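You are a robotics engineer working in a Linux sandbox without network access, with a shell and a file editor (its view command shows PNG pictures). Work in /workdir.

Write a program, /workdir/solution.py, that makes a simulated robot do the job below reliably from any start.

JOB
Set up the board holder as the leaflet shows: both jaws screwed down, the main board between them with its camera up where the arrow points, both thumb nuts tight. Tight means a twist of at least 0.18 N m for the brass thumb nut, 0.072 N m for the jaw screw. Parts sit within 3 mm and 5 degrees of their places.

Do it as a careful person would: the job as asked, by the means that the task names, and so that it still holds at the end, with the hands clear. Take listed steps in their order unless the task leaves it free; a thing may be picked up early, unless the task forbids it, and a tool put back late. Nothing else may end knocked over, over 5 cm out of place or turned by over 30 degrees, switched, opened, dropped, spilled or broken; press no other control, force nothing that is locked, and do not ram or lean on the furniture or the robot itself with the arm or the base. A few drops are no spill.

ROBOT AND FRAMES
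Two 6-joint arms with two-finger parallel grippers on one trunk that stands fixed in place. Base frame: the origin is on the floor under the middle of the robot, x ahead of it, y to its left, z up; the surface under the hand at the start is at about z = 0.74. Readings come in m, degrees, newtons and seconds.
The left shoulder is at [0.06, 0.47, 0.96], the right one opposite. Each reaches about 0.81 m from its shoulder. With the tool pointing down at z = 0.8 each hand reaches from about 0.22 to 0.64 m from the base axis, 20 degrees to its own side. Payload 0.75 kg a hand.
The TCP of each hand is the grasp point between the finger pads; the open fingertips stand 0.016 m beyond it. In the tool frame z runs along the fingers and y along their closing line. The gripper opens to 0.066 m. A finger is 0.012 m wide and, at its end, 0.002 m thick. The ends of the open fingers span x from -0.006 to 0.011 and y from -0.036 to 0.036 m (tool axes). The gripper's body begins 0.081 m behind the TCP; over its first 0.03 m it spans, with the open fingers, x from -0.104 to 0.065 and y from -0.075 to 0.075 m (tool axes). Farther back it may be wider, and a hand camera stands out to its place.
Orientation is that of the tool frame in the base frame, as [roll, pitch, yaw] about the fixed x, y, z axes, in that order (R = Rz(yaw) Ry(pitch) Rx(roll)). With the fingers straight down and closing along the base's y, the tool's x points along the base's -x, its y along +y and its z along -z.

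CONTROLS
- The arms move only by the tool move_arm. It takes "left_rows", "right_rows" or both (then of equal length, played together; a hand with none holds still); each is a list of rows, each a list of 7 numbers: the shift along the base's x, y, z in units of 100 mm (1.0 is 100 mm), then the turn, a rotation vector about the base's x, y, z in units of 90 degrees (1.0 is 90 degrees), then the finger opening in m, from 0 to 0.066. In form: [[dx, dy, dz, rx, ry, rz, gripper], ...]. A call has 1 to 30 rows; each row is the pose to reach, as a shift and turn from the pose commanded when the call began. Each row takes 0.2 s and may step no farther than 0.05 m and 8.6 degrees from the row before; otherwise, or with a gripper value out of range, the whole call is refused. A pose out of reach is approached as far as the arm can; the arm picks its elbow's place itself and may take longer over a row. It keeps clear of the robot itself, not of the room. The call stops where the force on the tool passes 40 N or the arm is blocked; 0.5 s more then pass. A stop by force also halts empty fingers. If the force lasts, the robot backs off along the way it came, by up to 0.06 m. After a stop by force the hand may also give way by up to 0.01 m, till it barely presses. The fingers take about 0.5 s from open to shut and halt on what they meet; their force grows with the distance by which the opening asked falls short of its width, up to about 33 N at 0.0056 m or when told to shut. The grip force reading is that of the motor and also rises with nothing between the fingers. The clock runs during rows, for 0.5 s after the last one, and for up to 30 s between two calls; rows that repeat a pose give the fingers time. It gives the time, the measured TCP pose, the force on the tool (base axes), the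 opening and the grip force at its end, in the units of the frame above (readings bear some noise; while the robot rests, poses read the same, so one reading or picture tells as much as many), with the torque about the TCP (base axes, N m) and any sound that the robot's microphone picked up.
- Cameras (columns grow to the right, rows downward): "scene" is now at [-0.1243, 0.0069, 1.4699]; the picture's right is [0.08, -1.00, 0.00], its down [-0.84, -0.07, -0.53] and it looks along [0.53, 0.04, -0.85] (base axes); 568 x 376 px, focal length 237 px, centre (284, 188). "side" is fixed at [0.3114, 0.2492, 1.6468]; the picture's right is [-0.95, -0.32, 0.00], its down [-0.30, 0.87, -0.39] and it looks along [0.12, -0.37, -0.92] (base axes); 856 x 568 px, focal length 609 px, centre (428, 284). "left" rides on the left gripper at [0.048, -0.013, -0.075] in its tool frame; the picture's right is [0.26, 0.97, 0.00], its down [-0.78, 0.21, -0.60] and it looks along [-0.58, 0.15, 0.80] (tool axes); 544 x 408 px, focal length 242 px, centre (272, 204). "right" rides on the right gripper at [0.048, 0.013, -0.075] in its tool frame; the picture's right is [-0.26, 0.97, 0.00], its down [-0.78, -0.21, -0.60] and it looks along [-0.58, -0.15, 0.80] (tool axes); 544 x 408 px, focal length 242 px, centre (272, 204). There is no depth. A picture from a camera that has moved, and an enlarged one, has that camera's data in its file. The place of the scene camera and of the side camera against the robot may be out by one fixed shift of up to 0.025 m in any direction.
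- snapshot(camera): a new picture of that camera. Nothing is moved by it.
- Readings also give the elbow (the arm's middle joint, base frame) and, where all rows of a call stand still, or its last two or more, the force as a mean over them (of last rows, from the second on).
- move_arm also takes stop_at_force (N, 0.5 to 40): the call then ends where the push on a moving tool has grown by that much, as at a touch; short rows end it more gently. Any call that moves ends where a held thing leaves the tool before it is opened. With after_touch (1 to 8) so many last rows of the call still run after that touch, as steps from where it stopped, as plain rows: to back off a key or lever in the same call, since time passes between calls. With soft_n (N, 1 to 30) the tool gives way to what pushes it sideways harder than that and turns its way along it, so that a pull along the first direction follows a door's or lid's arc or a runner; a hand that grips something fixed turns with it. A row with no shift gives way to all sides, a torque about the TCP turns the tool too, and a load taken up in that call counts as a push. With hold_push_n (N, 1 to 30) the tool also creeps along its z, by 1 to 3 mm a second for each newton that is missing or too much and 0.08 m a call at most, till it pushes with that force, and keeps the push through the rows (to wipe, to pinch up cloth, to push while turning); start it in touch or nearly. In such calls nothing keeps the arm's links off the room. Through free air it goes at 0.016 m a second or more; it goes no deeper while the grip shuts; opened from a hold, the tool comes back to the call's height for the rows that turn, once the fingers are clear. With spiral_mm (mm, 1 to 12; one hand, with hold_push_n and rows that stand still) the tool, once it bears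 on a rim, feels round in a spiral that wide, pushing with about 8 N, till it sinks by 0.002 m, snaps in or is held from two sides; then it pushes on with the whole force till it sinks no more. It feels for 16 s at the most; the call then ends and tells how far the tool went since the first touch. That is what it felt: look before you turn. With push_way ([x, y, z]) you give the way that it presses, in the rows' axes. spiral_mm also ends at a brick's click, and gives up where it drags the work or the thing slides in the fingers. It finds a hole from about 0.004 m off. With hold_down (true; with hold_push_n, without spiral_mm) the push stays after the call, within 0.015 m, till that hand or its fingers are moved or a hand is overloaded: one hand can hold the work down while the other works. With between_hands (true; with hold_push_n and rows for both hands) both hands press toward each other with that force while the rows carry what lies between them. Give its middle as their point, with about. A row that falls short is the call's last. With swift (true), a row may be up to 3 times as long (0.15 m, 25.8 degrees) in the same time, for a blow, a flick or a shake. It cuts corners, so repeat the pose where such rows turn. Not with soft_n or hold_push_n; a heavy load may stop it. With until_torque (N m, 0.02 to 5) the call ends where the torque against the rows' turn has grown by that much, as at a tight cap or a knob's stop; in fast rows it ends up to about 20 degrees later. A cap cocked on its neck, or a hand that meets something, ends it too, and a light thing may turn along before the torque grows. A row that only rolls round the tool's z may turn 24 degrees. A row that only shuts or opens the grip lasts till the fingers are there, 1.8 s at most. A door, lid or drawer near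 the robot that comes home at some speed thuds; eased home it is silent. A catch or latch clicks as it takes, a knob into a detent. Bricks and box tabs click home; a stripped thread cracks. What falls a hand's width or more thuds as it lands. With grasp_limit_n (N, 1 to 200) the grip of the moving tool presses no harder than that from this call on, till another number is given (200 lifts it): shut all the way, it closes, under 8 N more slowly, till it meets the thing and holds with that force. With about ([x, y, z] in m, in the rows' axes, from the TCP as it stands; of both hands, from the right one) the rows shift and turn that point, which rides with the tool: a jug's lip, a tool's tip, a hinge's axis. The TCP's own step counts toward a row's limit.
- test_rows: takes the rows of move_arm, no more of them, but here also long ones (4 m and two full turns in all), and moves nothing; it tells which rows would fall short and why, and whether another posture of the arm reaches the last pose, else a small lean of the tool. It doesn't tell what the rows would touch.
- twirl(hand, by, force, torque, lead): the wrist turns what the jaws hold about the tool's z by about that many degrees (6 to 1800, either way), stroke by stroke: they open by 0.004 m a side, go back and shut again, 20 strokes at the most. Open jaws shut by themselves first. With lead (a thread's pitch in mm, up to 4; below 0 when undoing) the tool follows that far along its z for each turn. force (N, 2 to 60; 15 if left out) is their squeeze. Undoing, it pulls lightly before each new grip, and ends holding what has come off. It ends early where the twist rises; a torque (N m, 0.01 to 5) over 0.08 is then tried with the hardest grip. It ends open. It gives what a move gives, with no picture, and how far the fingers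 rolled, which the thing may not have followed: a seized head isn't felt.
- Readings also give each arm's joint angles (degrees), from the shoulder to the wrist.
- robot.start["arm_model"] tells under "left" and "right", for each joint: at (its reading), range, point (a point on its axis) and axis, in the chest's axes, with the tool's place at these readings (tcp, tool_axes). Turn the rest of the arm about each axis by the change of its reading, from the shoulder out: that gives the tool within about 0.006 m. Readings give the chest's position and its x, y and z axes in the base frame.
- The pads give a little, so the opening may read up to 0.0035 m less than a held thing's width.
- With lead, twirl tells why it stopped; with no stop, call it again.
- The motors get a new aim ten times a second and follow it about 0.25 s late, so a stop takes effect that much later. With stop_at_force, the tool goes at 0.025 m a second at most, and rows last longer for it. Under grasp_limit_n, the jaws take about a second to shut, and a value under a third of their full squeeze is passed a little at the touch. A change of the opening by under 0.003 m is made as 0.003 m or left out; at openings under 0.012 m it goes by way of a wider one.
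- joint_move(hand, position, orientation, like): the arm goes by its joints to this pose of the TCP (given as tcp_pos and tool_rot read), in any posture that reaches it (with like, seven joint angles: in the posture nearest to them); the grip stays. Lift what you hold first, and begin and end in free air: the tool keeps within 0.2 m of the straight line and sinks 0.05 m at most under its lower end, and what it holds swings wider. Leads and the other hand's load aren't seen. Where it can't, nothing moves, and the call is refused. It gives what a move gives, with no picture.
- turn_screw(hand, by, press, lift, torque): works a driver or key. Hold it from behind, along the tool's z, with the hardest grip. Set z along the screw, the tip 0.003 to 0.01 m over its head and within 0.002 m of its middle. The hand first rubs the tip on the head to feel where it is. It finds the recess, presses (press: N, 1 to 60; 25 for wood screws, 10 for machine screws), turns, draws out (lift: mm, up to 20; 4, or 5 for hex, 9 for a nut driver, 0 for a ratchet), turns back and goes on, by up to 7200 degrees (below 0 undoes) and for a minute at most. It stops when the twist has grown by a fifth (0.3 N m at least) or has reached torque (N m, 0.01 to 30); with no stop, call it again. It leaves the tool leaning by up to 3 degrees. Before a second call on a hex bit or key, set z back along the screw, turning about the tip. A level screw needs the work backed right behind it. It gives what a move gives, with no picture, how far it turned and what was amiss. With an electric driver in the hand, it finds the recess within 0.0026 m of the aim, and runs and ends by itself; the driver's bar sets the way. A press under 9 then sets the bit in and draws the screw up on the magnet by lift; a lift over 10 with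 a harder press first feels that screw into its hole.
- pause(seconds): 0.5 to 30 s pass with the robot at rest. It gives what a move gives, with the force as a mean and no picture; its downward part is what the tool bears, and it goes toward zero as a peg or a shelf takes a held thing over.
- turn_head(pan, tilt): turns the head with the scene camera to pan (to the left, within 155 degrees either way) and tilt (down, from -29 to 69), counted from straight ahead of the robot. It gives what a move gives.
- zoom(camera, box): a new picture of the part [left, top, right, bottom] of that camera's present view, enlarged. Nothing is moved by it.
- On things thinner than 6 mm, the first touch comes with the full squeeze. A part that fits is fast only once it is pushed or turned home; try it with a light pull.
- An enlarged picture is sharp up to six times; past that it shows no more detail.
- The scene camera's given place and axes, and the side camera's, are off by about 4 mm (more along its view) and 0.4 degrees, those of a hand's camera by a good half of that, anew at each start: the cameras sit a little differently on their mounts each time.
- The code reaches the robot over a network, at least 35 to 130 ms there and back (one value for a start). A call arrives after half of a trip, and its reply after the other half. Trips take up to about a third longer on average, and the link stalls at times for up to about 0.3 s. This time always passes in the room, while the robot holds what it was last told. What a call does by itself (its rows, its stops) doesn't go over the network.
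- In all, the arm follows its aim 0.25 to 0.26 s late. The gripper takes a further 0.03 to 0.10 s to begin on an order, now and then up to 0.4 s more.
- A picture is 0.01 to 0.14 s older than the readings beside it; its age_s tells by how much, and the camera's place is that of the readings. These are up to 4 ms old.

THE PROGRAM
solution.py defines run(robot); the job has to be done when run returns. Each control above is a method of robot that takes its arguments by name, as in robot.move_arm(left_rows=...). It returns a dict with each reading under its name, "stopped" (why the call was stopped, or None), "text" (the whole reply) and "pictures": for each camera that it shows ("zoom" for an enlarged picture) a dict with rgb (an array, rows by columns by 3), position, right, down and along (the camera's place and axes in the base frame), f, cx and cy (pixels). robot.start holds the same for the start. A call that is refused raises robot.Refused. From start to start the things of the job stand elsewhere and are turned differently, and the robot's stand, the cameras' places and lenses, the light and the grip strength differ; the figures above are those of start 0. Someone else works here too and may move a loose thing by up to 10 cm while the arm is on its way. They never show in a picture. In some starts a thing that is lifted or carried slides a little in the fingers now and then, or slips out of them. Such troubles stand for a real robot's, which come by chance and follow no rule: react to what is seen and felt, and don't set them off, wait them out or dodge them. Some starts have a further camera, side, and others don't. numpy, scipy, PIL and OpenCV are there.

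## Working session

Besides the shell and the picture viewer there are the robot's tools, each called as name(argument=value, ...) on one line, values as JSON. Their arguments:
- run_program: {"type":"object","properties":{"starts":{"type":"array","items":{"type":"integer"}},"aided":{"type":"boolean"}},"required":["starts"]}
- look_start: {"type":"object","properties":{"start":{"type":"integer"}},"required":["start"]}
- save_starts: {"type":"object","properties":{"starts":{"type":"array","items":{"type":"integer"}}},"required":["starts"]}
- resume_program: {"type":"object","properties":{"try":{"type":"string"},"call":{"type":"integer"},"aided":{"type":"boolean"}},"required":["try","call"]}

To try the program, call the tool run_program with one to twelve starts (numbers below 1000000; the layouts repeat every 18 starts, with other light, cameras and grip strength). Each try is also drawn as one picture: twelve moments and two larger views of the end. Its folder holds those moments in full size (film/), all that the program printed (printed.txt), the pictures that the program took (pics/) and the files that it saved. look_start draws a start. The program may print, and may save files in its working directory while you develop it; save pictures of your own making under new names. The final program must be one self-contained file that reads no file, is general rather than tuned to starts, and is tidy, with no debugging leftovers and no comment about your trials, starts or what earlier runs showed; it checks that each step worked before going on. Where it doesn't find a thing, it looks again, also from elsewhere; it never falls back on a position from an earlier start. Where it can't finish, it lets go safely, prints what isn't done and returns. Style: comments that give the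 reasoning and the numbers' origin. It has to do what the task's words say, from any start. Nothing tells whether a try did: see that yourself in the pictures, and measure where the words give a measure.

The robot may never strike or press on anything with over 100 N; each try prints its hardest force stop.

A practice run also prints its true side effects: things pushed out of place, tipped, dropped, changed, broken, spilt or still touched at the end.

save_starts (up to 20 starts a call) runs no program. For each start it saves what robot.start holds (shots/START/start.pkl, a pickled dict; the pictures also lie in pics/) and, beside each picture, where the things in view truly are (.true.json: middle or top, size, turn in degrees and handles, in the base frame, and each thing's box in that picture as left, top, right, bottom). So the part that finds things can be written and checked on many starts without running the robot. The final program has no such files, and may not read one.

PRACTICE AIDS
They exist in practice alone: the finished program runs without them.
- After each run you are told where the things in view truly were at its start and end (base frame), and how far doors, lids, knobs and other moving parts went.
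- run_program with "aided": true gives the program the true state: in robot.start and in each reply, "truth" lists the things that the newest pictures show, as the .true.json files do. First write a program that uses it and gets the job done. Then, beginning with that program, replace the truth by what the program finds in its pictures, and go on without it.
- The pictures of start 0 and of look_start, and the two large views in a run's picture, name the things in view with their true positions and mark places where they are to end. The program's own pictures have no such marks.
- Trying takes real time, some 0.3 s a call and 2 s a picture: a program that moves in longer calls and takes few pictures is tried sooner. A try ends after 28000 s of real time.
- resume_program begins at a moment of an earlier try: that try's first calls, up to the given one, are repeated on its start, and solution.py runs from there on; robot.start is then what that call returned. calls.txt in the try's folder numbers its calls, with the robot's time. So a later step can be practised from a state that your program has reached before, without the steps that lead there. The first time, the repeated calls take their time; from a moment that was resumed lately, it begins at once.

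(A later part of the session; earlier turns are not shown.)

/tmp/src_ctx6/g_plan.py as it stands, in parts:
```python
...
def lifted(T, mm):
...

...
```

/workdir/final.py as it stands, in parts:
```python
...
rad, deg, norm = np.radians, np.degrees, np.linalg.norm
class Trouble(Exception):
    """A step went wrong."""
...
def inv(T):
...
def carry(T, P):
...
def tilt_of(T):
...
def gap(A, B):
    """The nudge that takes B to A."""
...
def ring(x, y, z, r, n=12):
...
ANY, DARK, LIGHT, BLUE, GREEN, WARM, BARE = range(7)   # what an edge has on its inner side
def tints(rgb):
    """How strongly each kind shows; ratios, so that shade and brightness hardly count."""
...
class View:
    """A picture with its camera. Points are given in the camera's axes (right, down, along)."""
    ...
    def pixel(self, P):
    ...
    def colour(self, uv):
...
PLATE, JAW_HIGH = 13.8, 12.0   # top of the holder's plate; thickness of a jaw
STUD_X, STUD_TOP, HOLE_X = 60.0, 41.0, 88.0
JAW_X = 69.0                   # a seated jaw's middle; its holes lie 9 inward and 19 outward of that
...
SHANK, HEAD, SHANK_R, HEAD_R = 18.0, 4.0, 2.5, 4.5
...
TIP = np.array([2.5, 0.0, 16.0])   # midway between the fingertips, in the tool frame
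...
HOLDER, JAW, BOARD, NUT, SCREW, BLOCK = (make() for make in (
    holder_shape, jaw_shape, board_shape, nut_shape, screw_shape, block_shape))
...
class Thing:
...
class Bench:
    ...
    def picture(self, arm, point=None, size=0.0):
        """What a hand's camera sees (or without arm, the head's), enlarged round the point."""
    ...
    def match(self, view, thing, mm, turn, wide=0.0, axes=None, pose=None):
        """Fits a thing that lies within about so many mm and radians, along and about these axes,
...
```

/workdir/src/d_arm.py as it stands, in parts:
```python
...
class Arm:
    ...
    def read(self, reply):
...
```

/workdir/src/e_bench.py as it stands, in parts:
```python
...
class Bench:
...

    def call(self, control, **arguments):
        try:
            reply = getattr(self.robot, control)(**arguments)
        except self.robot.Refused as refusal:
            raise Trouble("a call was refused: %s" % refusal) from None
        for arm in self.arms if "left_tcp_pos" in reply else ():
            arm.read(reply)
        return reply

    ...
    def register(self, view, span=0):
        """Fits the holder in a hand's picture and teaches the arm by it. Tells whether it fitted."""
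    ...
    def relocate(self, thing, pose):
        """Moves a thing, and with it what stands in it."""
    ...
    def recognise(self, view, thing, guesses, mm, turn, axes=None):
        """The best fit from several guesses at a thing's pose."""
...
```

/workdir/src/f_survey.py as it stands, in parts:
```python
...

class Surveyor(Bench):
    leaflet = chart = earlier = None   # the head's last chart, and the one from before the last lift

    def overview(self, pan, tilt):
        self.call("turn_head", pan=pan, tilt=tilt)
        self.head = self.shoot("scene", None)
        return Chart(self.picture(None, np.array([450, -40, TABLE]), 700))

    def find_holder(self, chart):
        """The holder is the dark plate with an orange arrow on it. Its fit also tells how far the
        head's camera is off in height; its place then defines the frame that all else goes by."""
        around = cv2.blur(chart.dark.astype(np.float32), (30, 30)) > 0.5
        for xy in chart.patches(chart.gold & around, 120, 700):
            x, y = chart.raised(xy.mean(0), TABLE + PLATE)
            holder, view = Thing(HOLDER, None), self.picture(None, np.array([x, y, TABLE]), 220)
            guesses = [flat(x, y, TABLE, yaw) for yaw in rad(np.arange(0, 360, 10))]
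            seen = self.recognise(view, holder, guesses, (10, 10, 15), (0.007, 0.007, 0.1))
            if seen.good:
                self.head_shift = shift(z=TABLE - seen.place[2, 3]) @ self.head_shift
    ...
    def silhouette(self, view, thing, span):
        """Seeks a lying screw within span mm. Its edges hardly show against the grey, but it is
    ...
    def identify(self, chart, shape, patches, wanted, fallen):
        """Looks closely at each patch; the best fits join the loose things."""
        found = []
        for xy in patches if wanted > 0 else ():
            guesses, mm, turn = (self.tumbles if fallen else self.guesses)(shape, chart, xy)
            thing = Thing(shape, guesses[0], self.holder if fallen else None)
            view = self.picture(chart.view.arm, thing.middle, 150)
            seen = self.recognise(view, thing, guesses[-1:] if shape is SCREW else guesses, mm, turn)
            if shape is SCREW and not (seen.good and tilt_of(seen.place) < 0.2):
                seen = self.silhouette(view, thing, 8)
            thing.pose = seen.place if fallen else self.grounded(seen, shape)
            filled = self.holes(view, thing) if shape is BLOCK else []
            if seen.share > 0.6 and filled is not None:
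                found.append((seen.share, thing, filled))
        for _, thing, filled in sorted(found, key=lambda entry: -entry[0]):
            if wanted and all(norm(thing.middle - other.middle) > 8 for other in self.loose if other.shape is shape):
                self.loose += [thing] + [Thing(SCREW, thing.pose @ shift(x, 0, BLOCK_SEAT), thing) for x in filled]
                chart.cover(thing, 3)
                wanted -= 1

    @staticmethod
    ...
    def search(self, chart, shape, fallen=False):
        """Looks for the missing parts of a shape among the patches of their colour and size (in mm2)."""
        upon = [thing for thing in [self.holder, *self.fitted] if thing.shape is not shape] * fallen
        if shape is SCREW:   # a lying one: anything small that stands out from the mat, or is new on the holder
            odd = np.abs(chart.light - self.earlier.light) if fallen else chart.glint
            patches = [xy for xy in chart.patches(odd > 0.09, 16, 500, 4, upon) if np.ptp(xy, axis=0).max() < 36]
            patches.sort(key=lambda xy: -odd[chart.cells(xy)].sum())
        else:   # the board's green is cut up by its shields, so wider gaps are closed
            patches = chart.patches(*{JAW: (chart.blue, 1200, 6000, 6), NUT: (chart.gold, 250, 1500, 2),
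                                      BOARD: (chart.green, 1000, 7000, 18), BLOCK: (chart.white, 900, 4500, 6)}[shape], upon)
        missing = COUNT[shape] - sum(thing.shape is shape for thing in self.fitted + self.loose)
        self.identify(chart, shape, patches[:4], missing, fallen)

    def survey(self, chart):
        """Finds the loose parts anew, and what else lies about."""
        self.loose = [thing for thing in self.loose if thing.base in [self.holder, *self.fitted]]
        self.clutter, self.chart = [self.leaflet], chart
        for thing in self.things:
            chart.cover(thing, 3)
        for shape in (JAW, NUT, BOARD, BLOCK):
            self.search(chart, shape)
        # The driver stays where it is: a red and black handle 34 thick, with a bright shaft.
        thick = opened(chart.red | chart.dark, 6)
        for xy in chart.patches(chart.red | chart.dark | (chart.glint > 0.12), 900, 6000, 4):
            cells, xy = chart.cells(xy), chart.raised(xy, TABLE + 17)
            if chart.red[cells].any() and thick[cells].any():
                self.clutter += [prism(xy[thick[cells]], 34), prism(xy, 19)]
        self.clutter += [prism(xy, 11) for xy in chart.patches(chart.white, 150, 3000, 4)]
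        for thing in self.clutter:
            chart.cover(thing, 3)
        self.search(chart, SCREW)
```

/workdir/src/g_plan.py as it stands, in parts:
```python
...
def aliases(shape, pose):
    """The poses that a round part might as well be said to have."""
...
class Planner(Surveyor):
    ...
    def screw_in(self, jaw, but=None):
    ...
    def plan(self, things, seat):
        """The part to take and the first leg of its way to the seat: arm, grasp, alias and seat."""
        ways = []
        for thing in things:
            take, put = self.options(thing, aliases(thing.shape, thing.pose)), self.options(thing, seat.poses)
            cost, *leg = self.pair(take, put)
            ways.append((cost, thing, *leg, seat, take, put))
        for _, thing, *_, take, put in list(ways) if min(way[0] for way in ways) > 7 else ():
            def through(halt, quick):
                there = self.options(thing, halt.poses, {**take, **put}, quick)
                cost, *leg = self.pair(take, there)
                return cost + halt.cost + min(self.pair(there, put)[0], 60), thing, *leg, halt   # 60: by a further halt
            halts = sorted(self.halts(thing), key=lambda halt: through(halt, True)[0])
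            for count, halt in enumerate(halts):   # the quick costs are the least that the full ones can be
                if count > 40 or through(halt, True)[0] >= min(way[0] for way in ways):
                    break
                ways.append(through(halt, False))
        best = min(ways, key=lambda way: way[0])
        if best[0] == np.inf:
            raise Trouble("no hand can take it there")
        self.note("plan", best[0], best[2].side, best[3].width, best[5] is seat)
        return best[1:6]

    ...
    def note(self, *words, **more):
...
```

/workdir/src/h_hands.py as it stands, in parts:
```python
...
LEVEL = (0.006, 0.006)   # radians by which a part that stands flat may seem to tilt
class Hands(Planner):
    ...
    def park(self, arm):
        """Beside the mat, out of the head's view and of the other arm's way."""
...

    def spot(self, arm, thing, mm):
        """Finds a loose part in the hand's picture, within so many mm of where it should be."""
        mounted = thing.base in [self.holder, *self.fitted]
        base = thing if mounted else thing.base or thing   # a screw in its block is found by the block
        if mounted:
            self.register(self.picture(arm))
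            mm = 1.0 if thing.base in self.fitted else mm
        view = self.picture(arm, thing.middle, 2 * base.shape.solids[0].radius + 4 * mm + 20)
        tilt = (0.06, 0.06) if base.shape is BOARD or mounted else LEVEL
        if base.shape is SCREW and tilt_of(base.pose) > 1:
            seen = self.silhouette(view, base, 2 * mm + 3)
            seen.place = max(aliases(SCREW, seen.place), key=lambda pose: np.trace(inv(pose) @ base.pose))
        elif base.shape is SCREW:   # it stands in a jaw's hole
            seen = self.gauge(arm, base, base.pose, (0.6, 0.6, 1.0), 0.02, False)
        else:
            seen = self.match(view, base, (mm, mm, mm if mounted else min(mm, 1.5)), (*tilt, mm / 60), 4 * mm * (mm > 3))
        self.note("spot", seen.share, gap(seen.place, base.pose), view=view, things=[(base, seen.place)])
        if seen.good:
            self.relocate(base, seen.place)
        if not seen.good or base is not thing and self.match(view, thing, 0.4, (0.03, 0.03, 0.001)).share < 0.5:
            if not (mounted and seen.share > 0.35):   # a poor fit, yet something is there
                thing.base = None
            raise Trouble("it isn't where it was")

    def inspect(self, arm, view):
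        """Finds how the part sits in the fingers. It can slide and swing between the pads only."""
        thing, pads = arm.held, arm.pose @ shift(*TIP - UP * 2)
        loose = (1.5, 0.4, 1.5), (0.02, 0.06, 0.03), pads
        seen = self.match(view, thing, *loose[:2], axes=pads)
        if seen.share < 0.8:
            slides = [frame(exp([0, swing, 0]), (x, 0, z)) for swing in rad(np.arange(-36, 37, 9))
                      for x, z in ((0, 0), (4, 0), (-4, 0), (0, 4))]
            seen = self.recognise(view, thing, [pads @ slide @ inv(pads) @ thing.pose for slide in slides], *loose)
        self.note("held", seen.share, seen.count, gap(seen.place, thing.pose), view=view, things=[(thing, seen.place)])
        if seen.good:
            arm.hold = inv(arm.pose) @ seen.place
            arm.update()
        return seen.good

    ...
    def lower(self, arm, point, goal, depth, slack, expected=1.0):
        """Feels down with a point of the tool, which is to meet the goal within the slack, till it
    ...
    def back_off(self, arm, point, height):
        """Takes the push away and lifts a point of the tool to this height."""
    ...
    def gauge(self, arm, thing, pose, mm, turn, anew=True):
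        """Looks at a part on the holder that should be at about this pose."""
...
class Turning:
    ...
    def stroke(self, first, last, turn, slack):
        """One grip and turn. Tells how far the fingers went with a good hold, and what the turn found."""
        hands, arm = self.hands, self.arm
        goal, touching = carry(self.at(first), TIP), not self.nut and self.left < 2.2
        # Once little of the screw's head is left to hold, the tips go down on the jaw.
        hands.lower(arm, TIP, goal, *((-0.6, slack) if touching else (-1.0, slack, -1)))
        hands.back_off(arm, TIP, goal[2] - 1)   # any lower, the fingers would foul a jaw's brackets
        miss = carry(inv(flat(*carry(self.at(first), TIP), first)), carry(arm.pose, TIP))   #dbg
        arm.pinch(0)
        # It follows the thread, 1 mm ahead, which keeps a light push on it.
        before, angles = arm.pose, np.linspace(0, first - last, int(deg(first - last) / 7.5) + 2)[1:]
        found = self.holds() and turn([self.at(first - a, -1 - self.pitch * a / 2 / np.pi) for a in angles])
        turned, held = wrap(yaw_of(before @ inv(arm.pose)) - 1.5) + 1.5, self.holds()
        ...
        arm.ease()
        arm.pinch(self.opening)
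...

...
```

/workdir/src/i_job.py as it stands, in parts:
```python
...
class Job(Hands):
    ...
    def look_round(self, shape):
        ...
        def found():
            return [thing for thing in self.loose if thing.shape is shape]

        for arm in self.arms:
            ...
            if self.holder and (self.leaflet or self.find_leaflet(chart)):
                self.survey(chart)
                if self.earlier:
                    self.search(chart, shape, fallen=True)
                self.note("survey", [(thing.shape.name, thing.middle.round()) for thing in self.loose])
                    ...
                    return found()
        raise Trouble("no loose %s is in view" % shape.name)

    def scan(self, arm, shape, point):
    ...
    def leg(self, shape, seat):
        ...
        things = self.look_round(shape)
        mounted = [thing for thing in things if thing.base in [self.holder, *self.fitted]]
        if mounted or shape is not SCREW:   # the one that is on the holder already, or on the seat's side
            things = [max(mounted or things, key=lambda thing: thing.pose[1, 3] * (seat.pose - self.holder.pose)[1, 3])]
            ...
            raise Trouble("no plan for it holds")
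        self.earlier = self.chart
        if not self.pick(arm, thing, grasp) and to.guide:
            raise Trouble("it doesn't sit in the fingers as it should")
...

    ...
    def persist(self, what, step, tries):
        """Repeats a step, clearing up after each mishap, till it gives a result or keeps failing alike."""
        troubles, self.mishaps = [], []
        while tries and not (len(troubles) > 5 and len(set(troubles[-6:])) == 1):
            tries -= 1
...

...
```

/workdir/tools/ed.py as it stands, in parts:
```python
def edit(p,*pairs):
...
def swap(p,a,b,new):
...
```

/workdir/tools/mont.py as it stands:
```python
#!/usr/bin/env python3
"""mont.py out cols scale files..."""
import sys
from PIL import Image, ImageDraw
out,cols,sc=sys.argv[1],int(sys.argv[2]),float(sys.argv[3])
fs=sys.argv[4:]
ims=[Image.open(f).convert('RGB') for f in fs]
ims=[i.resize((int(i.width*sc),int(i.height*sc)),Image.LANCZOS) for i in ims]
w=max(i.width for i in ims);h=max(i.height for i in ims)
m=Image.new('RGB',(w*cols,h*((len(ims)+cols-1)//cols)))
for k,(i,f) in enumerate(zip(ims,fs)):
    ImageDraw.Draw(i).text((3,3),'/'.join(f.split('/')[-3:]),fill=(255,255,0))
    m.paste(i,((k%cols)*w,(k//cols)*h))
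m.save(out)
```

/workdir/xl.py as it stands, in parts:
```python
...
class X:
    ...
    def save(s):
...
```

```bash
cd /workdir; python - <<'E'
import json,numpy as np
np.set_printoptions(precision=2,suppress=True,linewidth=200)
for R,cs in (('runs/068_start83',(1464,1515,1565)),('runs/068_start39',(1190,1210,1538,1637)),('runs/068_start44',(1067,))):
    M=[json.loads(l) for l in open(R+'/moves.txt')]
    for c in cs:
        print(R,c)
        for m in M:
            if c-5<=m[0]<=c:
                q0,g0,l0,g,l,q,pl=map(np.array,m[6:13])
                print(' ',m[0],'q0 %.2f aim0 %.2f (lag %.2f) -> aim %.2f (lag %.2f) q %.2f'%(q0[1],g0[1]+l0[1],l0[1],g[1]+l[1],l[1],q[1]),'dq',q-q0)
E
```

```text
runs/068_start83 1464
  1459 q0 65.05 aim0 67.06 (lag 1.15) -> aim 67.16 (lag 1.15) q 65.04 dq [-0.   -0.01  0.07  0.   -0.23 -0.11]
  1460 q0 65.04 aim0 67.16 (lag 1.15) -> aim 67.27 (lag 1.15) q 65.07 dq [ 0.01  0.03  0.07  0.04 -0.1  -0.06]
  1461 q0 65.07 aim0 67.27 (lag 1.15) -> aim 67.38 (lag 1.15) q 65.20 dq [ 0.    0.13  0.61  0.08 -0.1  -0.3 ]
  1463 q0 65.19 aim0 65.19 (lag 0.00) -> aim 63.93 (lag -1.15) q 64.17 dq [ 0.08 -1.02  0.11 -0.04  0.04  0.08]
runs/068_start83 1515
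  1510 q0 64.52 aim0 66.78 (lag 1.15) -> aim 66.89 (lag 1.15) q 65.07 dq [-0.    0.55 -0.55  0.    0.45  0.07]
  1511 q0 65.07 aim0 66.89 (lag 1.15) -> aim 67.00 (lag 1.15) q 65.33 dq [ 0.02  0.25 -0.49 -0.2   0.27  0.23]
  1512 q0 65.33 aim0 67.00 (lag 1.15) -> aim 67.10 (lag 1.15) q 65.39 dq [-0.03  0.06  0.79  0.25 -0.53 -0.48]
  1514 q0 65.31 aim0 65.31 (lag 0.00) -> aim 64.02 (lag -1.15) q 64.68 dq [ 0.11 -0.63 -0.59 -0.84  0.34  0.49]
runs/068_start83 1565
  1560 q0 65.10 aim0 66.84 (lag 1.15) -> aim 66.95 (lag 1.15) q 65.17 dq [-0.01  0.07 -0.14  0.33  0.21 -0.04]
  1561 q0 65.17 aim0 66.95 (lag 1.15) -> aim 67.06 (lag 1.15) q 65.15 dq [ 0.02 -0.02  0.2   0.07 -0.17 -0.09]
  1562 q0 65.15 aim0 67.06 (lag 1.15) -> aim 67.17 (lag 1.15) q 65.47 dq [ 0.01  0.32 -0.08 -0.08  0.09  0.05]
  1564 q0 65.36 aim0 65.36 (lag 0.00) -> aim 64.10 (lag -1.15) q 65.12 dq [ 0.04 -0.24 -1.08 -0.62  0.37  0.65]
runs/068_start39 1190
  1185 q0 60.84 aim0 64.53 (lag 1.15) -> aim 64.65 (lag 1.15) q 60.84 dq [ 0.02  0.    0.35 -0.01 -0.45  0.05]
  1186 q0 60.84 aim0 64.65 (lag 1.15) -> aim 64.77 (lag 1.15) q 60.80 dq [-0.01 -0.04  0.18  0.01 -0.23  0.04]
  1187 q0 60.80 aim0 64.77 (lag 1.15) -> aim 64.89 (lag 1.15) q 61.24 dq [ 0.09  0.44 -0.05 -0.07  0.33  0.06]
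  1189 q0 59.98 aim0 59.98 (lag 0.00) -> aim 58.66 (lag -1.13) q 58.32 dq [ 0.03 -1.66  0.65 -0.27 -0.54  0.25]
runs/068_start39 1210
  1205 q0 62.35 aim0 64.54 (lag 1.15) -> aim 64.66 (lag 1.15) q 62.32 dq [ 0.   -0.04  0.25 -0.05 -0.14  0.  ]
  1206 q0 62.32 aim0 64.66 (lag 1.15) -> aim 64.78 (lag 1.15) q 62.27 dq [-0.02 -0.04  0.14  0.02 -0.19  0.01]
  1207 q0 62.27 aim0 64.78 (lag 1.15) -> aim 64.90 (lag 1.15) q 63.05 dq [-0.03  0.77 -0.61  0.05  0.56 -0.1 ]
  1209 q0 62.56 aim0 62.56 (lag 0.00) -> aim 61.14 (lag -1.14) q 62.17 dq [-0.03 -0.39 -1.91 -0.06  1.31  0.05]
runs/068_start39 1538
  1533 q0 60.72 aim0 62.33 (lag 1.13) -> aim 62.45 (lag 1.13) q 60.83 dq [-0.01  0.11 -0.2  -0.02  0.09  0.03]
  1534 q0 60.83 aim0 62.45 (lag 1.13) -> aim 62.57 (lag 1.13) q 60.95 dq [-0.    0.12 -0.06 -0.03 -0.33 -0.1 ]
  1535 q0 60.95 aim0 62.57 (lag 1.13) -> aim 62.68 (lag 1.13) q 61.27 dq [ 0.01  0.32  0.24 -0.22  0.56  0.37]
  1537 q0 61.22 aim0 61.22 (lag 0.00) -> aim 59.92 (lag -1.13) q 61.23 dq [ 0.01  0.02 -0.96 -0.23  0.86  0.45]
runs/068_start39 1637
  1632 q0 60.13 aim0 62.20 (lag 1.13) -> aim 62.31 (lag 1.13) q 60.15 dq [ 0.    0.02  0.22  0.04 -0.26 -0.01]
  1633 q0 60.15 aim0 62.31 (lag 1.13) -> aim 62.43 (lag 1.13) q 60.25 dq [-0.02  0.09 -0.04  0.03 -0.23 -0.14]
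  1634 q0 60.25 aim0 62.43 (lag 1.13) -> aim 62.54 (lag 1.13) q 60.58 dq [ 0.02  0.33 -0.05 -0.03  0.19  0.02]
  1636 q0 60.61 aim0 60.61 (lag 0.00) -> aim 59.38 (lag -1.13) q 59.27 dq [ 0.01 -1.35  0.65  0.   -0.52 -0.09]
runs/068_start44 1067
  1062 q0 61.70 aim0 62.45 (lag 1.14) -> aim 62.58 (lag 1.14) q 61.70 dq [-0.01  0.01  0.16  0.01 -0.16 -0.04]
  1063 q0 61.70 aim0 62.58 (lag 1.14) -> aim 62.71 (lag 1.14) q 61.82 dq [-0.    0.12 -0.14  0.01  0.12 -0.  ]
  1064 q0 61.82 aim0 62.71 (lag 1.14) -> aim 62.83 (lag 1.14) q 62.61 dq [-0.05  0.78 -0.56  0.16  0.47 -0.02]
  1066 q0 62.81 aim0 62.81 (lag 0.00) -> aim 61.43 (lag -1.15) q 62.80 dq [-0.01 -0.   -0.53  0.06  0.22  0.08]
```

```bash
cd /workdir; ls runs/068_start86/*.pkl runs/068_start39/*.pkl| tr '\n' ' '; cat > probe.py <<'E'
def probe(job,*args):
    for arm in job.arms: job.park(arm)
    for gaze in GAZES:
        job.overview(*gaze)
        for jaw in job.fitted[:2]:
            hole=job.hole(jaw).pose
            view=job.picture(None,hole[:3,3],150)
            seen=job.match(view,jaw,(4,4,1),(*LEVEL,.02))
            screw=Thing(SCREW,seen.place@inv(jaw.pose)@hole)
            def blue(P): return tints(view.colour(view.pixel(carry(seen.pose,P))[None]))[0,:,BLUE]
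            x=HOLE_X-JAW_X
            top=np.median(blue(ring(5,0,JAW_HIGH,8)))
            head=blue(np.vstack([ring(x,0,SHANK+HEAD-.8,r) for r in (1,2.5)]))
            job.fitted,keep=job.fitted[:2],job.fitted
            s=job.match(view,screw,(.6,.6,1),.02)
            job.fitted=keep
            job.note('hole',gaze,seen.share,top,(head/top).min(),np.median(head/top),(head/top).max(),s.share,s.count,view=view,things=[(jaw,seen.place)])
E
echo /workdir/runs/068_start86/ck670_mount.pkl > resume.txt
```

```text
runs/068_start39/ck1023_tighten.pkl runs/068_start39/ck124_put.pkl runs/068_start39/ck1400_mount.pkl runs/068_start39/ck1428_put.pkl runs/068_start39/ck1462_tighten.pkl runs/068_start39/ck165_mount.pkl runs/068_start39/ck18_mount.pkl runs/068_start39/ck194_put.pkl runs/068_start39/ck226_tighten.pkl runs/068_start39/ck478_mount.pkl runs/068_start39/ck506_put.pkl runs/068_start39/ck537_tighten.pkl runs/068_start39/ck54_put.pkl runs/068_start39/ck904_mount.pkl runs/068_start39/ck91_mount.pkl runs/068_start39/ck933_put.pkl runs/068_start39/ck963_mount.pkl runs/068_start39/ck989_put.pkl runs/068_start86/ck107_mount.pkl runs/068_start86/ck141_put.pkl runs/068_start86/ck177_mount.pkl runs/068_start86/ck19_mount.pkl runs/068_start86/ck204_put.pkl runs/068_start86/ck301_put.pkl runs/068_start86/ck347_put.pkl runs/068_start86/ck394_tighten.pkl runs/068_start86/ck55_put.pkl runs/068_start86/ck670_mount.pkl 
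```

resume_program(try="068_start86", call=670)

```text
start 86: the program ran to its end; ended at 857 s after 21 calls; force stops 1, the hardest at 40 N; side effects: none; picture: runs/069_start86/film.png
truly, at the start (base frame, m): blue holder jaw middle [0.542, 0.156, 0.748], turned 21.0 degrees; blue holder jaw middle [0.546, -0.291, 0.748], turned -19.0 degrees; green main board middle [0.385, -0.151, 0.748], turned -89.0 degrees; jaw screw middle [0.47, 0.155, 0.755], turned -90.0 degrees; jaw screw middle [0.453, 0.043, 0.743], turned 9.0 degrees; brass thumb nut middle [0.467, -0.215, 0.746], turned -99.0 degrees; brass thumb nut middle [0.562, -0.373, 0.746], turned -98.0 degrees; stubby screwdriver middle [0.374, 0.051, 0.756], turned -69.0 degrees; leaflet middle [0.721, -0.089, 0.873], turned -90.0 degrees
truly, at the end (base frame, m): blue holder jaw middle [0.535, -0.009, 0.762], turned 90.0 degrees; blue holder jaw middle [0.535, -0.146, 0.762], turned -89.0 degrees; green main board middle [0.385, -0.151, 0.748], turned -89.0 degrees; jaw screw middle [0.535, 0.011, 0.764], turned 146.0 degrees; jaw screw middle [0.535, -0.165, 0.759], turned -60.0 degrees; brass thumb nut middle [0.467, -0.215, 0.746], turned -99.0 degrees; brass thumb nut middle [0.562, -0.373, 0.746], turned -98.0 degrees; stubby screwdriver middle [0.374, 0.051, 0.756], turned -69.0 degrees; yellow screwdriver middle [0.418, -0.785, 0.81], turned 137.0 degrees
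```

```bash
cd /workdir; cat runs/069_start86/log.txt; rm -f /tmp/a.png; python tools/mont.py /tmp/a.png 4 0.6 runs/069_start86/d00[1-8].jpg
```

```text
c675 hole (0 52) 0.92 0.35 -0.01 0.01 0.23 0.82 65 #1
c676 hole (0 52) 0.99 0.36 0.08 0.96 1.00 0.29 23 #2
c680 hole (-14 46) 0.87 0.35 -0.01 0.02 0.22 0.78 60 #3
c681 hole (-14 46) 0.89 0.36 0.05 0.95 1.01 0.28 22 #4
c685 hole (14 58) 0.80 0.35 0.01 0.06 0.51 0.69 55 #5
c686 hole (14 58) 0.89 0.36 0.10 0.98 1.01 0.29 22 #6
c690 hole (0 40) 0.90 0.35 -0.01 0.01 0.21 0.86 68 #7
c691 hole (0 40) 0.98 0.36 0.05 0.94 1.00 0.31 25 #8
end t=855/497
```

View /tmp/a.png

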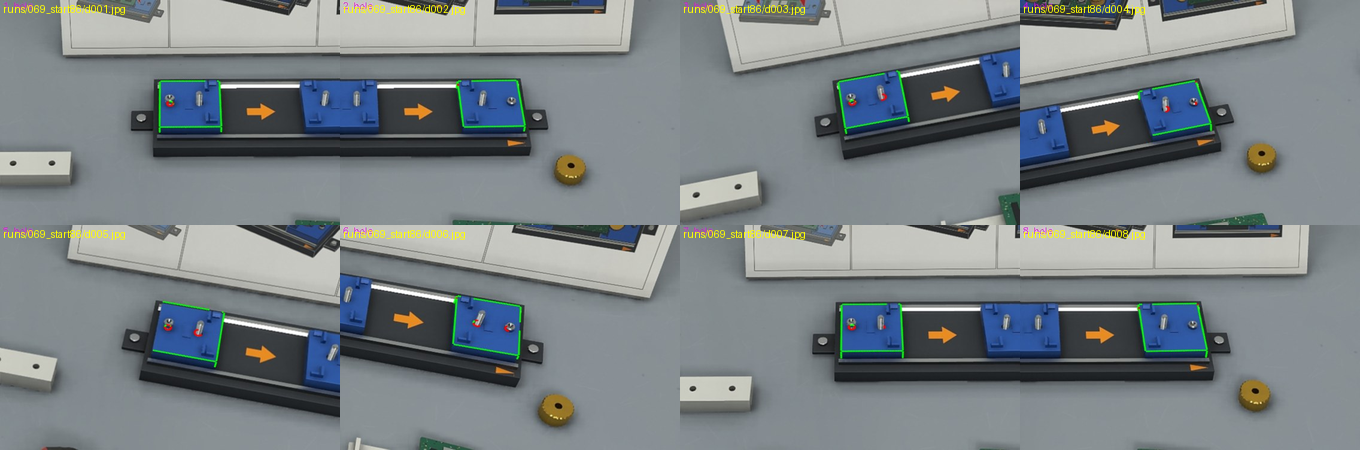

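```bash
cd /workdir; rm -f probe.py; cp -r src /tmp/src_068; cat tools/ed.py; python - <<'E'
exec(open('/workdir/tools/ed.py').read())
edit('f_survey.py',
('''class Surveyor(Bench):
    leaflet = chart = earlier = None   # the head's last chart, and the one from before the last lift

''','''class Surveyor(Bench):
    def __init__(self, robot):
        super().__init__(robot)
        self.leaflet = self.chart = None
        self.before = {}   # for each shape, the head's chart from before such a part was first lifted
        self.doubts = []   # where finds have come to nothing in the present step

    def trusted(self, thing):
        return sum(norm(thing.middle - point) < 15 for point in self.doubts) < 2

'''),
('''                wanted -= 1
''','''                wanted -= self.trusted(thing)
'''),
('''            odd = np.abs(chart.light - self.earlier.light) if fallen else chart.glint
''','''            if fallen and norm(gap(chart.view.camera, self.before[SCREW].view.camera)[3:]) > rad(2):
                return
            odd = np.abs(chart.light - self.before[SCREW].light) if fallen else chart.glint
'''),
('''sum(thing.shape is shape for thing in self.fitted + self.loose)
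''','''sum(thing.shape is shape and self.trusted(thing) for thing in self.fitted + self.loose)
'''),
('''        self.loose = [thing for thing in self.loose if thing.base in [self.holder, *self.fitted]]
        self.clutter,''','''        self.loose = [thing for thing in self.loose if self.mounted(thing) and self.trusted(thing)]
        self.clutter,'''))
edit('e_bench.py',
('''    def call(self, control''','''    def mounted(self, thing):
        return thing.base in [self.holder, *self.fitted]

    def call(self, control'''))
edit('i_job.py',
('''            return [thing for thing in self.loose if thing.shape is shape]
''','''            return [thing for thing in self.loose if thing.shape is shape and self.trusted(thing)]
'''),
('''                self.survey(chart)
                if self.earlier:
''','''                for jaw in self.fitted[:2] if shape is SCREW and SCREW in self.before else ():
                    self.peek(jaw)
                self.survey(chart)
                if shape in self.before:
'''),
('''        raise Trouble("no loose %s is in view" % shape.name)
''','''        self.doubts = []
        raise Trouble("no loose %s is to be had" % shape.name)

    def peek(self, jaw):
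        """Looks whether a screw stands in a jaw's hole: one that slips out right over it drops back in."""
        def blue(*circle):
            return np.median(tints(view.colour(view.pixel(carry(seen.pose, ring(*circle)))[None]))[..., BLUE])

        hole = self.hole(jaw).pose
        if any(thing.base is jaw for thing in self.fitted):
            return
        view = self.picture(None, hole[:3, 3], 150)
        seen = self.match(view, jaw, (4, 4, 1), (*LEVEL, 0.02))
        if seen.good and blue(HOLE_X - JAW_X, 0, SHANK + HEAD - 1, 2) > 0.5 * blue(5, 0, JAW_HIGH, 8):
            self.loose = [thing for thing in self.loose if thing.base is not jaw]   # no head hides the jaw's top
        elif seen.good and not self.screw_in(jaw):
            screw, there = Thing(SCREW, hole, jaw), seen.place @ inv(jaw.pose) @ hole
            if self.recognise(view, screw, [lifted(there, z) for z in (0, 2, 4)], (0.6, 0.6, 1.0), 0.02).share > 0.6:
                self.loose.append(screw)
'''),
('''        mounted = [thing for thing in things if thing.base in [self.holder, *self.fitted]]
''','''        mounted = [thing for thing in things if self.mounted(thing)]
'''),
('''        self.earlier = self.chart
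''','''        self.before.setdefault(shape, self.chart)
'''),
('''        troubles, self.mishaps = [], []
''','''        troubles, self.mishaps, self.doubts = [], [], []
'''))
edit('g_plan.py',
('''        if best[0] == np.inf:
            raise Trouble("no hand can take it there")
''','''        if best[0] == np.inf:
            self.doubts += [thing.middle for thing in things] * 2
            raise Trouble("no hand can take it there")
'''))
swap('h_hands.py','    def spot(self','    def inspect(self','''    def spot(self, arm, thing, mm):
        """Finds a loose part in the hand's picture, within so many mm of where it should be."""
        mounted = self.mounted(thing)
        base = thing if mounted else thing.base or thing   # a screw in its block is found by the block
        if mounted:
            self.register(self.picture(arm))
            mm = 1.0 if thing.base in self.fitted else mm
        if base.shape is SCREW and tilt_of(base.pose) < 1:   # it stands in a jaw's hole
            seen = self.gauge(arm, base, base.pose, (0.6, 0.6, 1.0), 0.02, False)
        else:
            view = self.picture(arm, thing.middle, 2 * base.shape.solids[0].radius + 4 * mm + 20)
            tilt = (0.06, 0.06) if base.shape is BOARD or mounted else LEVEL
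            if base.shape is SCREW:
                seen = self.silhouette(view, base, 2 * mm + 3)
                seen.place = max(aliases(SCREW, seen.place), key=lambda pose: np.trace(inv(pose) @ base.pose))
            else:
                seen = self.match(view, base, (mm, mm, mm if mounted else min(mm, 1.5)), (*tilt, mm / 60), 4 * mm * (mm > 3))
        self.note("spot", seen.share, gap(seen.place, base.pose), view=seen.view, things=[(base, seen.place)])
        if seen.good:
            self.relocate(base, seen.place)
        if not seen.good or base is not thing and self.match(seen.view, thing, 0.4, (0.03, 0.03, 0.001)).share < 0.5:
            self.doubts.append(thing.middle)
            if not (mounted and seen.share > 0.35):   # a poor fit, yet something is there
                thing.base = None
            raise Trouble("it isn't where it was")

''')
edit('h_hands.py',
('''        self.note("held", seen.share, seen.count, gap(seen.place, thing.pose), view=view, things=[(thing, seen.place)])
''','''            # A dark screw shows poorly between the black fingers; it helps if it is just where it should be.
            off = gap(seen.place, thing.pose)
            seen.good |= seen.share > 0.56 and seen.count > 20 and norm(off[:3]) < 2.5 and norm(off[3:]) < rad(5)
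        self.note("held", seen.share, seen.count, gap(seen.place, thing.pose), view=view, things=[(thing, seen.place)])
'''),
('''        # Once little of the screw's head is left to hold, the tips go down on the jaw.
        hands.lower(arm, TIP, goal, *((-0.6, slack) if touching else (-1.0, slack, -1)))
        hands.back_off(arm, TIP, goal[2] - 1)   # any lower, the fingers would foul a jaw's brackets
''','''        floor = goal[2] - 1 - self.nut * min(self.left, 3)   # any lower, the fingers would foul a jaw's brackets
        for _ in range(3):   # the shoulder may overshoot either way
            # Once little of the screw's head is left to hold, the tips go down on the jaw.
            hands.lower(arm, TIP, goal, *((-0.6, slack) if touching else (-1.0, slack, -1)))
            hands.back_off(arm, TIP, floor)
            if carry(arm.pose, TIP)[2] < goal[2] + 2.5:
                break
'''))
E
grep -n "earlier" src/*.py; grep -n "held0\|held 0.6" runs/068_start44/log.txt; python build.py
```

```text
def edit(p,*pairs):
    p='/workdir/src/'+p;s=open(p).read()
    for a,b in pairs:
        assert s.count(a)==1,(p,a,s.count(a))
        s=s.replace(a,b)
    open(p,'w').write(s)
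def swap(p,a,b,new):
    p='/workdir/src/'+p;s=open(p).read();i=s.index(a);j=s.index(b,i) if b else len(s)
    open(p,'w').write(s[:i]+new+s[j:])
380:c525 held 0.60 56 [-0.7 -0.8 1.7 -1.6 2.6 -0.7] #43
381:c527 held 0.63 58 [-1.2 -0.8 1.1 -1.5 3.0 -0.7] #44
2032 lines
```

run_program(starts=[86,18,40,23])

```text
start 86: the program ran to its end; ended at 2409 s after 1926 calls; force stops 0; side effects: none; picture: runs/070_start86/film.png
truly, at the start (base frame, m): blue holder jaw middle [0.542, 0.156, 0.748], turned 21.0 degrees; blue holder jaw middle [0.546, -0.291, 0.748], turned -19.0 degrees; green main board middle [0.385, -0.151, 0.748], turned -89.0 degrees; jaw screw middle [0.47, 0.155, 0.755], turned -90.0 degrees; jaw screw middle [0.453, 0.043, 0.743], turned 9.0 degrees; brass thumb nut middle [0.467, -0.215, 0.746], turned -99.0 degrees; brass thumb nut middle [0.562, -0.373, 0.746], turned -98.0 degrees; stubby screwdriver middle [0.374, 0.051, 0.756], turned -69.0 degrees; leaflet middle [0.721, -0.089, 0.873], turned -90.0 degrees
truly, at the end (base frame, m): blue holder jaw middle [0.535, -0.009, 0.762], turned 90.0 degrees; blue holder jaw middle [0.535, -0.147, 0.762], turned -91.0 degrees; green main board middle [0.536, -0.078, 0.768], turned -90.0 degrees; jaw screw middle [0.535, -0.165, 0.759], turned -41.0 degrees; jaw screw middle [0.535, 0.01, 0.759], turned 110.0 degrees; brass thumb nut middle [0.535, -0.018, 0.773], turned 39.0 degrees; brass thumb nut middle [0.535, -0.137, 0.773], turned 166.0 degrees; stubby screwdriver middle [0.374, 0.051, 0.756], turned -69.0 degrees; yellow screwdriver middle [0.418, -0.785, 0.81], turned 137.0 degrees

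start 18: the program ran to its end; ended at 1946 s after 1546 calls; force stops 0; side effects: none; picture: runs/070_start18/film.png
truly, at the start (base frame, m): blue holder jaw middle [0.502, 0.169, 0.748], turned 127.0 degrees; blue holder jaw middle [0.485, -0.204, 0.748], turned 13.0 degrees; green main board middle [0.334, 0.076, 0.742], turned -103.0 degrees; jaw screw middle [0.42, 0.205, 0.755], turned -90.0 degrees; jaw screw middle [0.42, 0.169, 0.755], turned -90.0 degrees; brass thumb nut middle [0.412, -0.186, 0.746], turned -58.0 degrees; brass thumb nut middle [0.444, -0.312, 0.746], turned 1.0 degrees; stubby screwdriver middle [0.328, 0.217, 0.756], turned -102.0 degrees; leaflet middle [0.748, -0.065, 0.873], turned -100.0 degrees
truly, at the end (base frame, m): blue holder jaw middle [0.485, 0.042, 0.762], turned 90.0 degrees; blue holder jaw middle [0.485, -0.097, 0.762], turned -90.0 degrees; green main board middle [0.485, -0.028, 0.768], turned -90.0 degrees; jaw screw middle [0.485, -0.116, 0.759], turned 36.0 degrees; jaw screw middle [0.485, 0.061, 0.759], turned 8.0 degrees; brass thumb nut middle [0.485, 0.032, 0.773], turned 152.0 degrees; brass thumb nut middle [0.485, -0.087, 0.773], turned -139.0 degrees; stubby screwdriver middle [0.328, 0.217, 0.756], turned -102.0 degrees; yellow screwdriver middle [0.368, -0.735, 0.81], turned 137.0 degrees

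start 40: the program ran to its end; ended at 2056 s after 1816 calls; force stops 0; side effects: none; picture: runs/070_start40/film.png
truly, at the start (base frame, m): blue holder jaw middle [0.537, 0.067, 0.748], turned 151.0 degrees; blue holder jaw middle [0.572, -0.363, 0.748], turned -98.0 degrees; green main board middle [0.357, -0.095, 0.75], turned -119.0 degrees; jaw screw middle [0.47, 0.105, 0.755], turned -90.0 degrees; jaw screw middle [0.47, 0.069, 0.755], turned -90.0 degrees; brass thumb nut middle [0.43, -0.317, 0.746], turned -144.0 degrees; brass thumb nut middle [0.412, -0.372, 0.746], turned -104.0 degrees; stubby screwdriver middle [0.339, 0.062, 0.756], turned -82.0 degrees
truly, at the end (base frame, m): blue holder jaw middle [0.534, -0.058, 0.762], turned 90.0 degrees; blue holder jaw middle [0.534, -0.196, 0.762], turned -90.0 degrees; green main board middle [0.534, -0.127, 0.768], turned -90.0 degrees; jaw screw middle [0.535, -0.04, 0.759], turned -73.0 degrees; jaw screw middle [0.535, -0.216, 0.759], turned -1.0 degrees; brass thumb nut middle [0.535, -0.068, 0.773], turned 14.0 degrees; brass thumb nut middle [0.535, -0.188, 0.773], turned -93.0 degrees; stubby screwdriver middle [0.339, 0.062, 0.756], turned -82.0 degrees
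The jaw: it isn't where it was.

start 23: the program ran to its end; ended at 2247 s after 1983 calls; force stops 1, the hardest at 40 N; side effects: none; picture: runs/070_start23/film.png
truly, at the start (base frame, m): blue holder jaw middle [0.542, 0.242, 0.748], turned -167.0 degrees; blue holder jaw middle [0.634, -0.196, 0.748], turned -24.0 degrees; green main board middle [0.445, -0.117, 0.742], turned -64.0 degrees; jaw screw middle [0.47, 0.255, 0.755], turned -90.0 degrees; jaw screw middle [0.47, 0.219, 0.755], turned -90.0 degrees; brass thumb nut middle [0.56, -0.134, 0.746], turned -90.0 degrees; brass thumb nut middle [0.531, -0.243, 0.746], turned -114.0 degrees; yellow screwdriver middle [0.417, -0.685, 0.81], turned 137.0 degrees; stubby screwdriver middle [0.368, 0.276, 0.756], turned -113.0 degrees; green back cover middle [0.535, -0.873, 0.766], turned -90.0 degrees
truly, at the end (base frame, m): blue holder jaw middle [0.535, 0.092, 0.762], turned 90.0 degrees; blue holder jaw middle [0.535, -0.047, 0.762], turned -90.0 degrees; green main board middle [0.535, 0.022, 0.768], turned -90.0 degrees; jaw screw middle [0.535, -0.066, 0.759], turned 36.0 degrees; jaw screw middle [0.535, 0.11, 0.759], turned 65.0 degrees; brass thumb nut middle [0.535, 0.082, 0.773], turned -63.0 degrees; brass thumb nut middle [0.535, -0.038, 0.773], turned -2.0 degrees; stubby screwdriver middle [0.368, 0.276, 0.756], turned -113.0 degrees; yellow screwdriver middle [0.417, -0.685, 0.81], turned 137.0 degrees
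```

```bash
cd /workdir; tools/sum.sh runs/070_start* | cut -c1-330
```

```text
## runs/070_start18
c18 jaw -1 t=14/19: p-0 p0 pick l (h-142l-15) put cd-27.8 
c91 jaw 1 t=86/71: p-0 p-0 pick r (h103l0) put ccd-28.0 
c175 screw 1 t=169/129: p7 pick l (h14l-43) put cd-6.8 sweep r[10 170 -10] run12 care7 .84 .93 .97 .96 .99 .98 .98 
c475 screw -1 t=579/465: p0 pick l (h-164l9) put cd-8.9 sweep l[10 20 -110] run15 care12 .06 .36 -.12 -.05 .25 .80 .98 .90 .95 .92 .93 .93 
c931 board 0 t=1115/886: p0 pick r (h77l10) put ccd-4.9 
c1012 thumb nut -1 t=1182/942: p1 pick r (h-14l-28) put cd-8.0 sweep l[28 20 -110] run14 care5 t.19 t.21 t.43 t.51 t.49 
c1349 thumb nut 1 t=1628/1273: p0 pick r (h14l0) put cd-9.5 sweep r[0 200 20] run12 care3 t.43 t.41 t.42 end t=1945/1513
## runs/070_start23
c18 jaw -1 t=14/18: p-0 p-0 pick l (h-77l-15) put cd-28.5 
c90 jaw 1 t=81/68: p0 p1 pick r (h-114l-27) put cd-27.8 
c167 screw 1 t=166/125: p4 pick l (h30l-43) put ccd-7.3 sweep r[28 100 -20] run18 care7 .93 .94 .93 .95 .99 .98 .99 
c585 screw -1 t=663/551: p0 pick l (h-179l9) put cd-8.3 sweep l[10 20 -110] gauge0.44#50 run15 care12 .08 -.20 .15 .13 -.04 .90 .91 .92 .85 .90 .95 .97 
c979 board 0 t=1144/880: p7 pick r (h115l40) put cd-3.9 
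c1044 thumb nut -1 t=1201/928: p3 pick r (h29l10) put-mat p0 pick l (h-60l10) put ccd-7.2 sweep l[20 20 -100] <<c1376 STOP stopped in row 2 (left hand): the force on the tool passed its limit at 40 N (the readings are from>> run14 care6 t.12 t.12 t.13 t.39 t.42 t.43 
c1469 thumb nut 1 t=1687/1297: p1 pick r (h-104l20) spot0.71#98 put cd-7.5 sweep r[28 90 0] run20 care7 t.08 t.13 t.10 t.24 t.37 t.41 t.36 end t=2247/1682
## runs/070_start40
c18 jaw -1 t=14/18: p4 p4 pick l (h-29l9) put-mat p1 p0 pick r (h90l20) put cd-27.9 
c150 jaw 1 t=149/119: p-0 spot0.25#11 p-0 pick r (h174l0) put cd-28.3 
c230 screw 1 t=221/168: p1 pick r (h59l28) put cd-7.6 sweep r[10 180 0] run10 care15 .49 .65 .52 .66 .61 .78 .73 .71 .74 .96 .96 .95 .99 .94 .87 
c618 screw -1 t=680/585: p2 pick l (h44l34) put ccd-8.6 sweep r[20 90 0] run24 care7 .90 .90 .93 .92 .96 .98 .94 
c1112 board 0 t=1224/1026: p0 pick r (h60l0) put cd-4.0 
c1173 thumb nut -1 t=1275/1063: p0 pick r (h16l-14) put ccd-9.2 sweep r[20 100 -20] run14 care6 t.09 t.12 t.10 t.39 t.43 t.43 
c1573 thumb nut 1 t=1722/1402: p0 pick r (h14l0) put cd-9.2 sweep r[0 60 -120] run10 care5 t.12 t.23 t.37 t.41 t.44 end t=2055/1652
## runs/070_start86
c19 jaw -1 t=14/19: p9 p3 pick l (h111l-35) put cd-27.8 
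c87 jaw 1 t=101/84: p-0 p-0 pick r (h-108l0) put cd-27.4 
c164 screw 1 t=189/142: p5 pick l (h74l27) put ccd-7.2 p1 pick r (h59l27) put cd-9.6 sweep r[10 170 -10] gauge0.48#42 run20 care7 .94 .97 .98 .89 .93 .96 .98 
c768 screw -1 t=944/786: p9 pick l (h-170l0) held0.67#59 put-mat p3 pick l (h180l34) put cd-10.0 sweep l[28 350 280] run30 care8 .53 .96 .99 .97 .97 .97 .96 .93 
c1203 board 0 t=1501/1257: p1 pick r (h91l16) put cd-5.0 
c1262 thumb nut -1 t=1554/1301: p1 pick r (h-105l20) put cd-9.6 sweep r[28 90 0] run20 care6 t.11 t.12 t.19 t.37 t.40 t.47 
c1727 thumb nut 1 t=2095/1672: p0 pick r (h-44l0) put cd-8.0 sweep r[0 190 10] run12 care3 T103 t.50 t.40 t.46 end t=2409/1929
```

View /workdir/runs/070_start23/film.png

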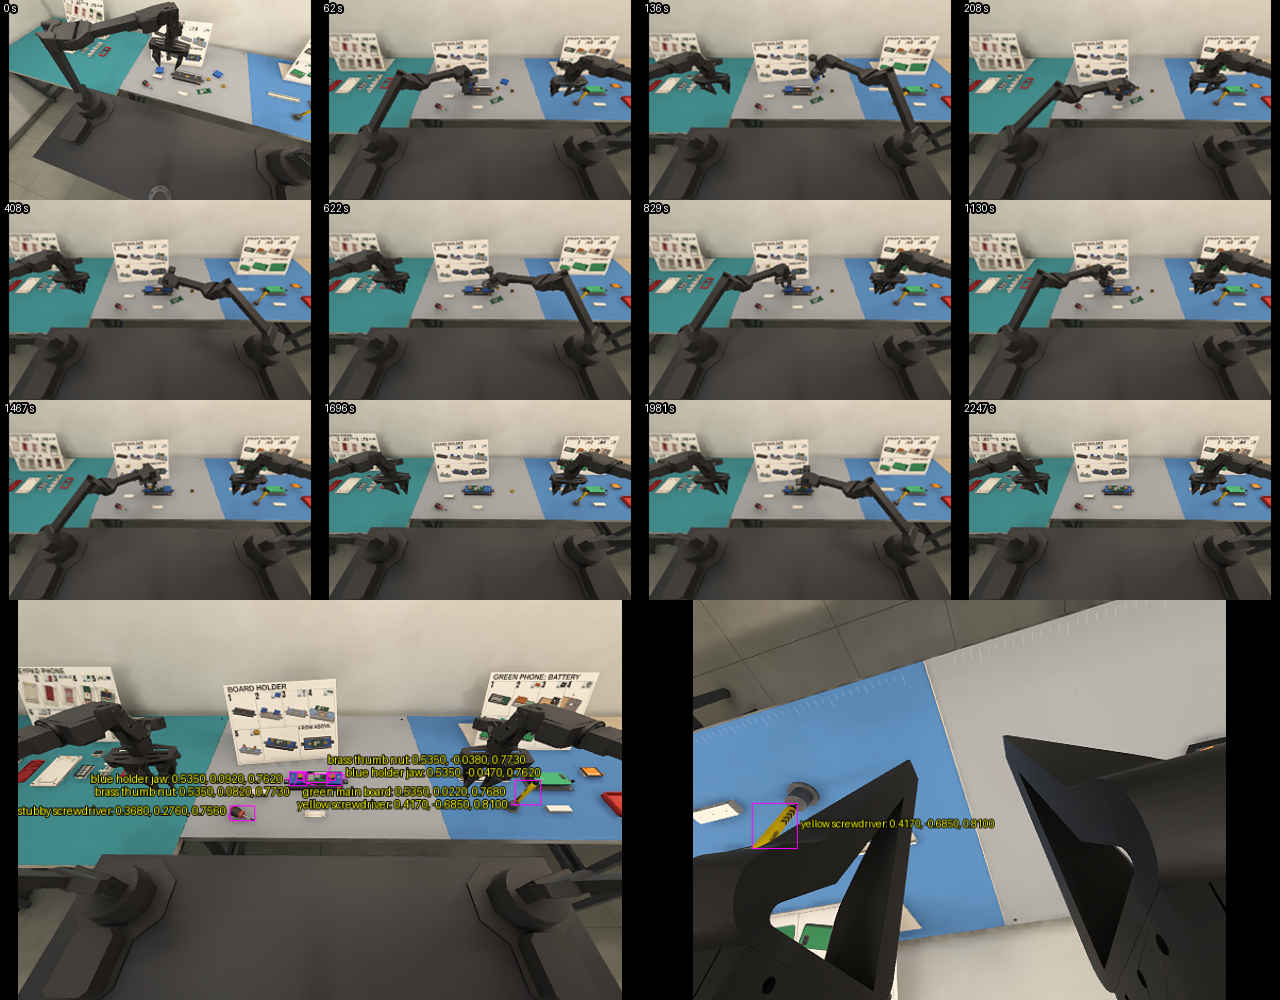

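```bash
cd /workdir; ls pics | head; cat > steps.py <<'E'
def run(robot):
    robot.turn_head(pan=0,tilt=40)
    p=robot.snapshot(camera='scene')['pictures']['scene']
    v=View(p);u=v.pixel(carry(inv(v.told),[760,-65,880]))
    r=robot.zoom(camera='scene',box=[int(u[0]-72),int(u[1]-48),int(u[0]+72),int(u[1]+48)])
    Image.fromarray(r['pictures']['zoom']['rgb']).resize((1136,752),Image.LANCZOS).save('leaf.png')
E
ls runs/00[2-9]*/*.png | grep -v film | head -20
```

```text
runs/002_start12/blue_holder_jaw_-264.png
runs/002_start12/blue_holder_jaw_32.png
runs/002_start12/brass_thumb_nut_-225.png
runs/002_start12/brass_thumb_nut_-354.png
runs/002_start12/green_main_board_-37.png
runs/002_start12/jaw_screw_119.png
runs/002_start12/jaw_screw_155.png
runs/002_start12/leaf0.png
runs/002_start12/leaf1.png
runs/002_start12/leaf2.png
runs/002_start12/leaf3.png
runs/002_start12/leaf4.png
runs/002_start12/leaf5.png
runs/002_start12/stubby_screwdriver_113.png
```

```bash
cd /workdir; rm -f steps.py /tmp/a.png; python tools/mont.py /tmp/a.png 3 0.75 runs/002_start12/leaf?.png
```

```text
(no output)
```

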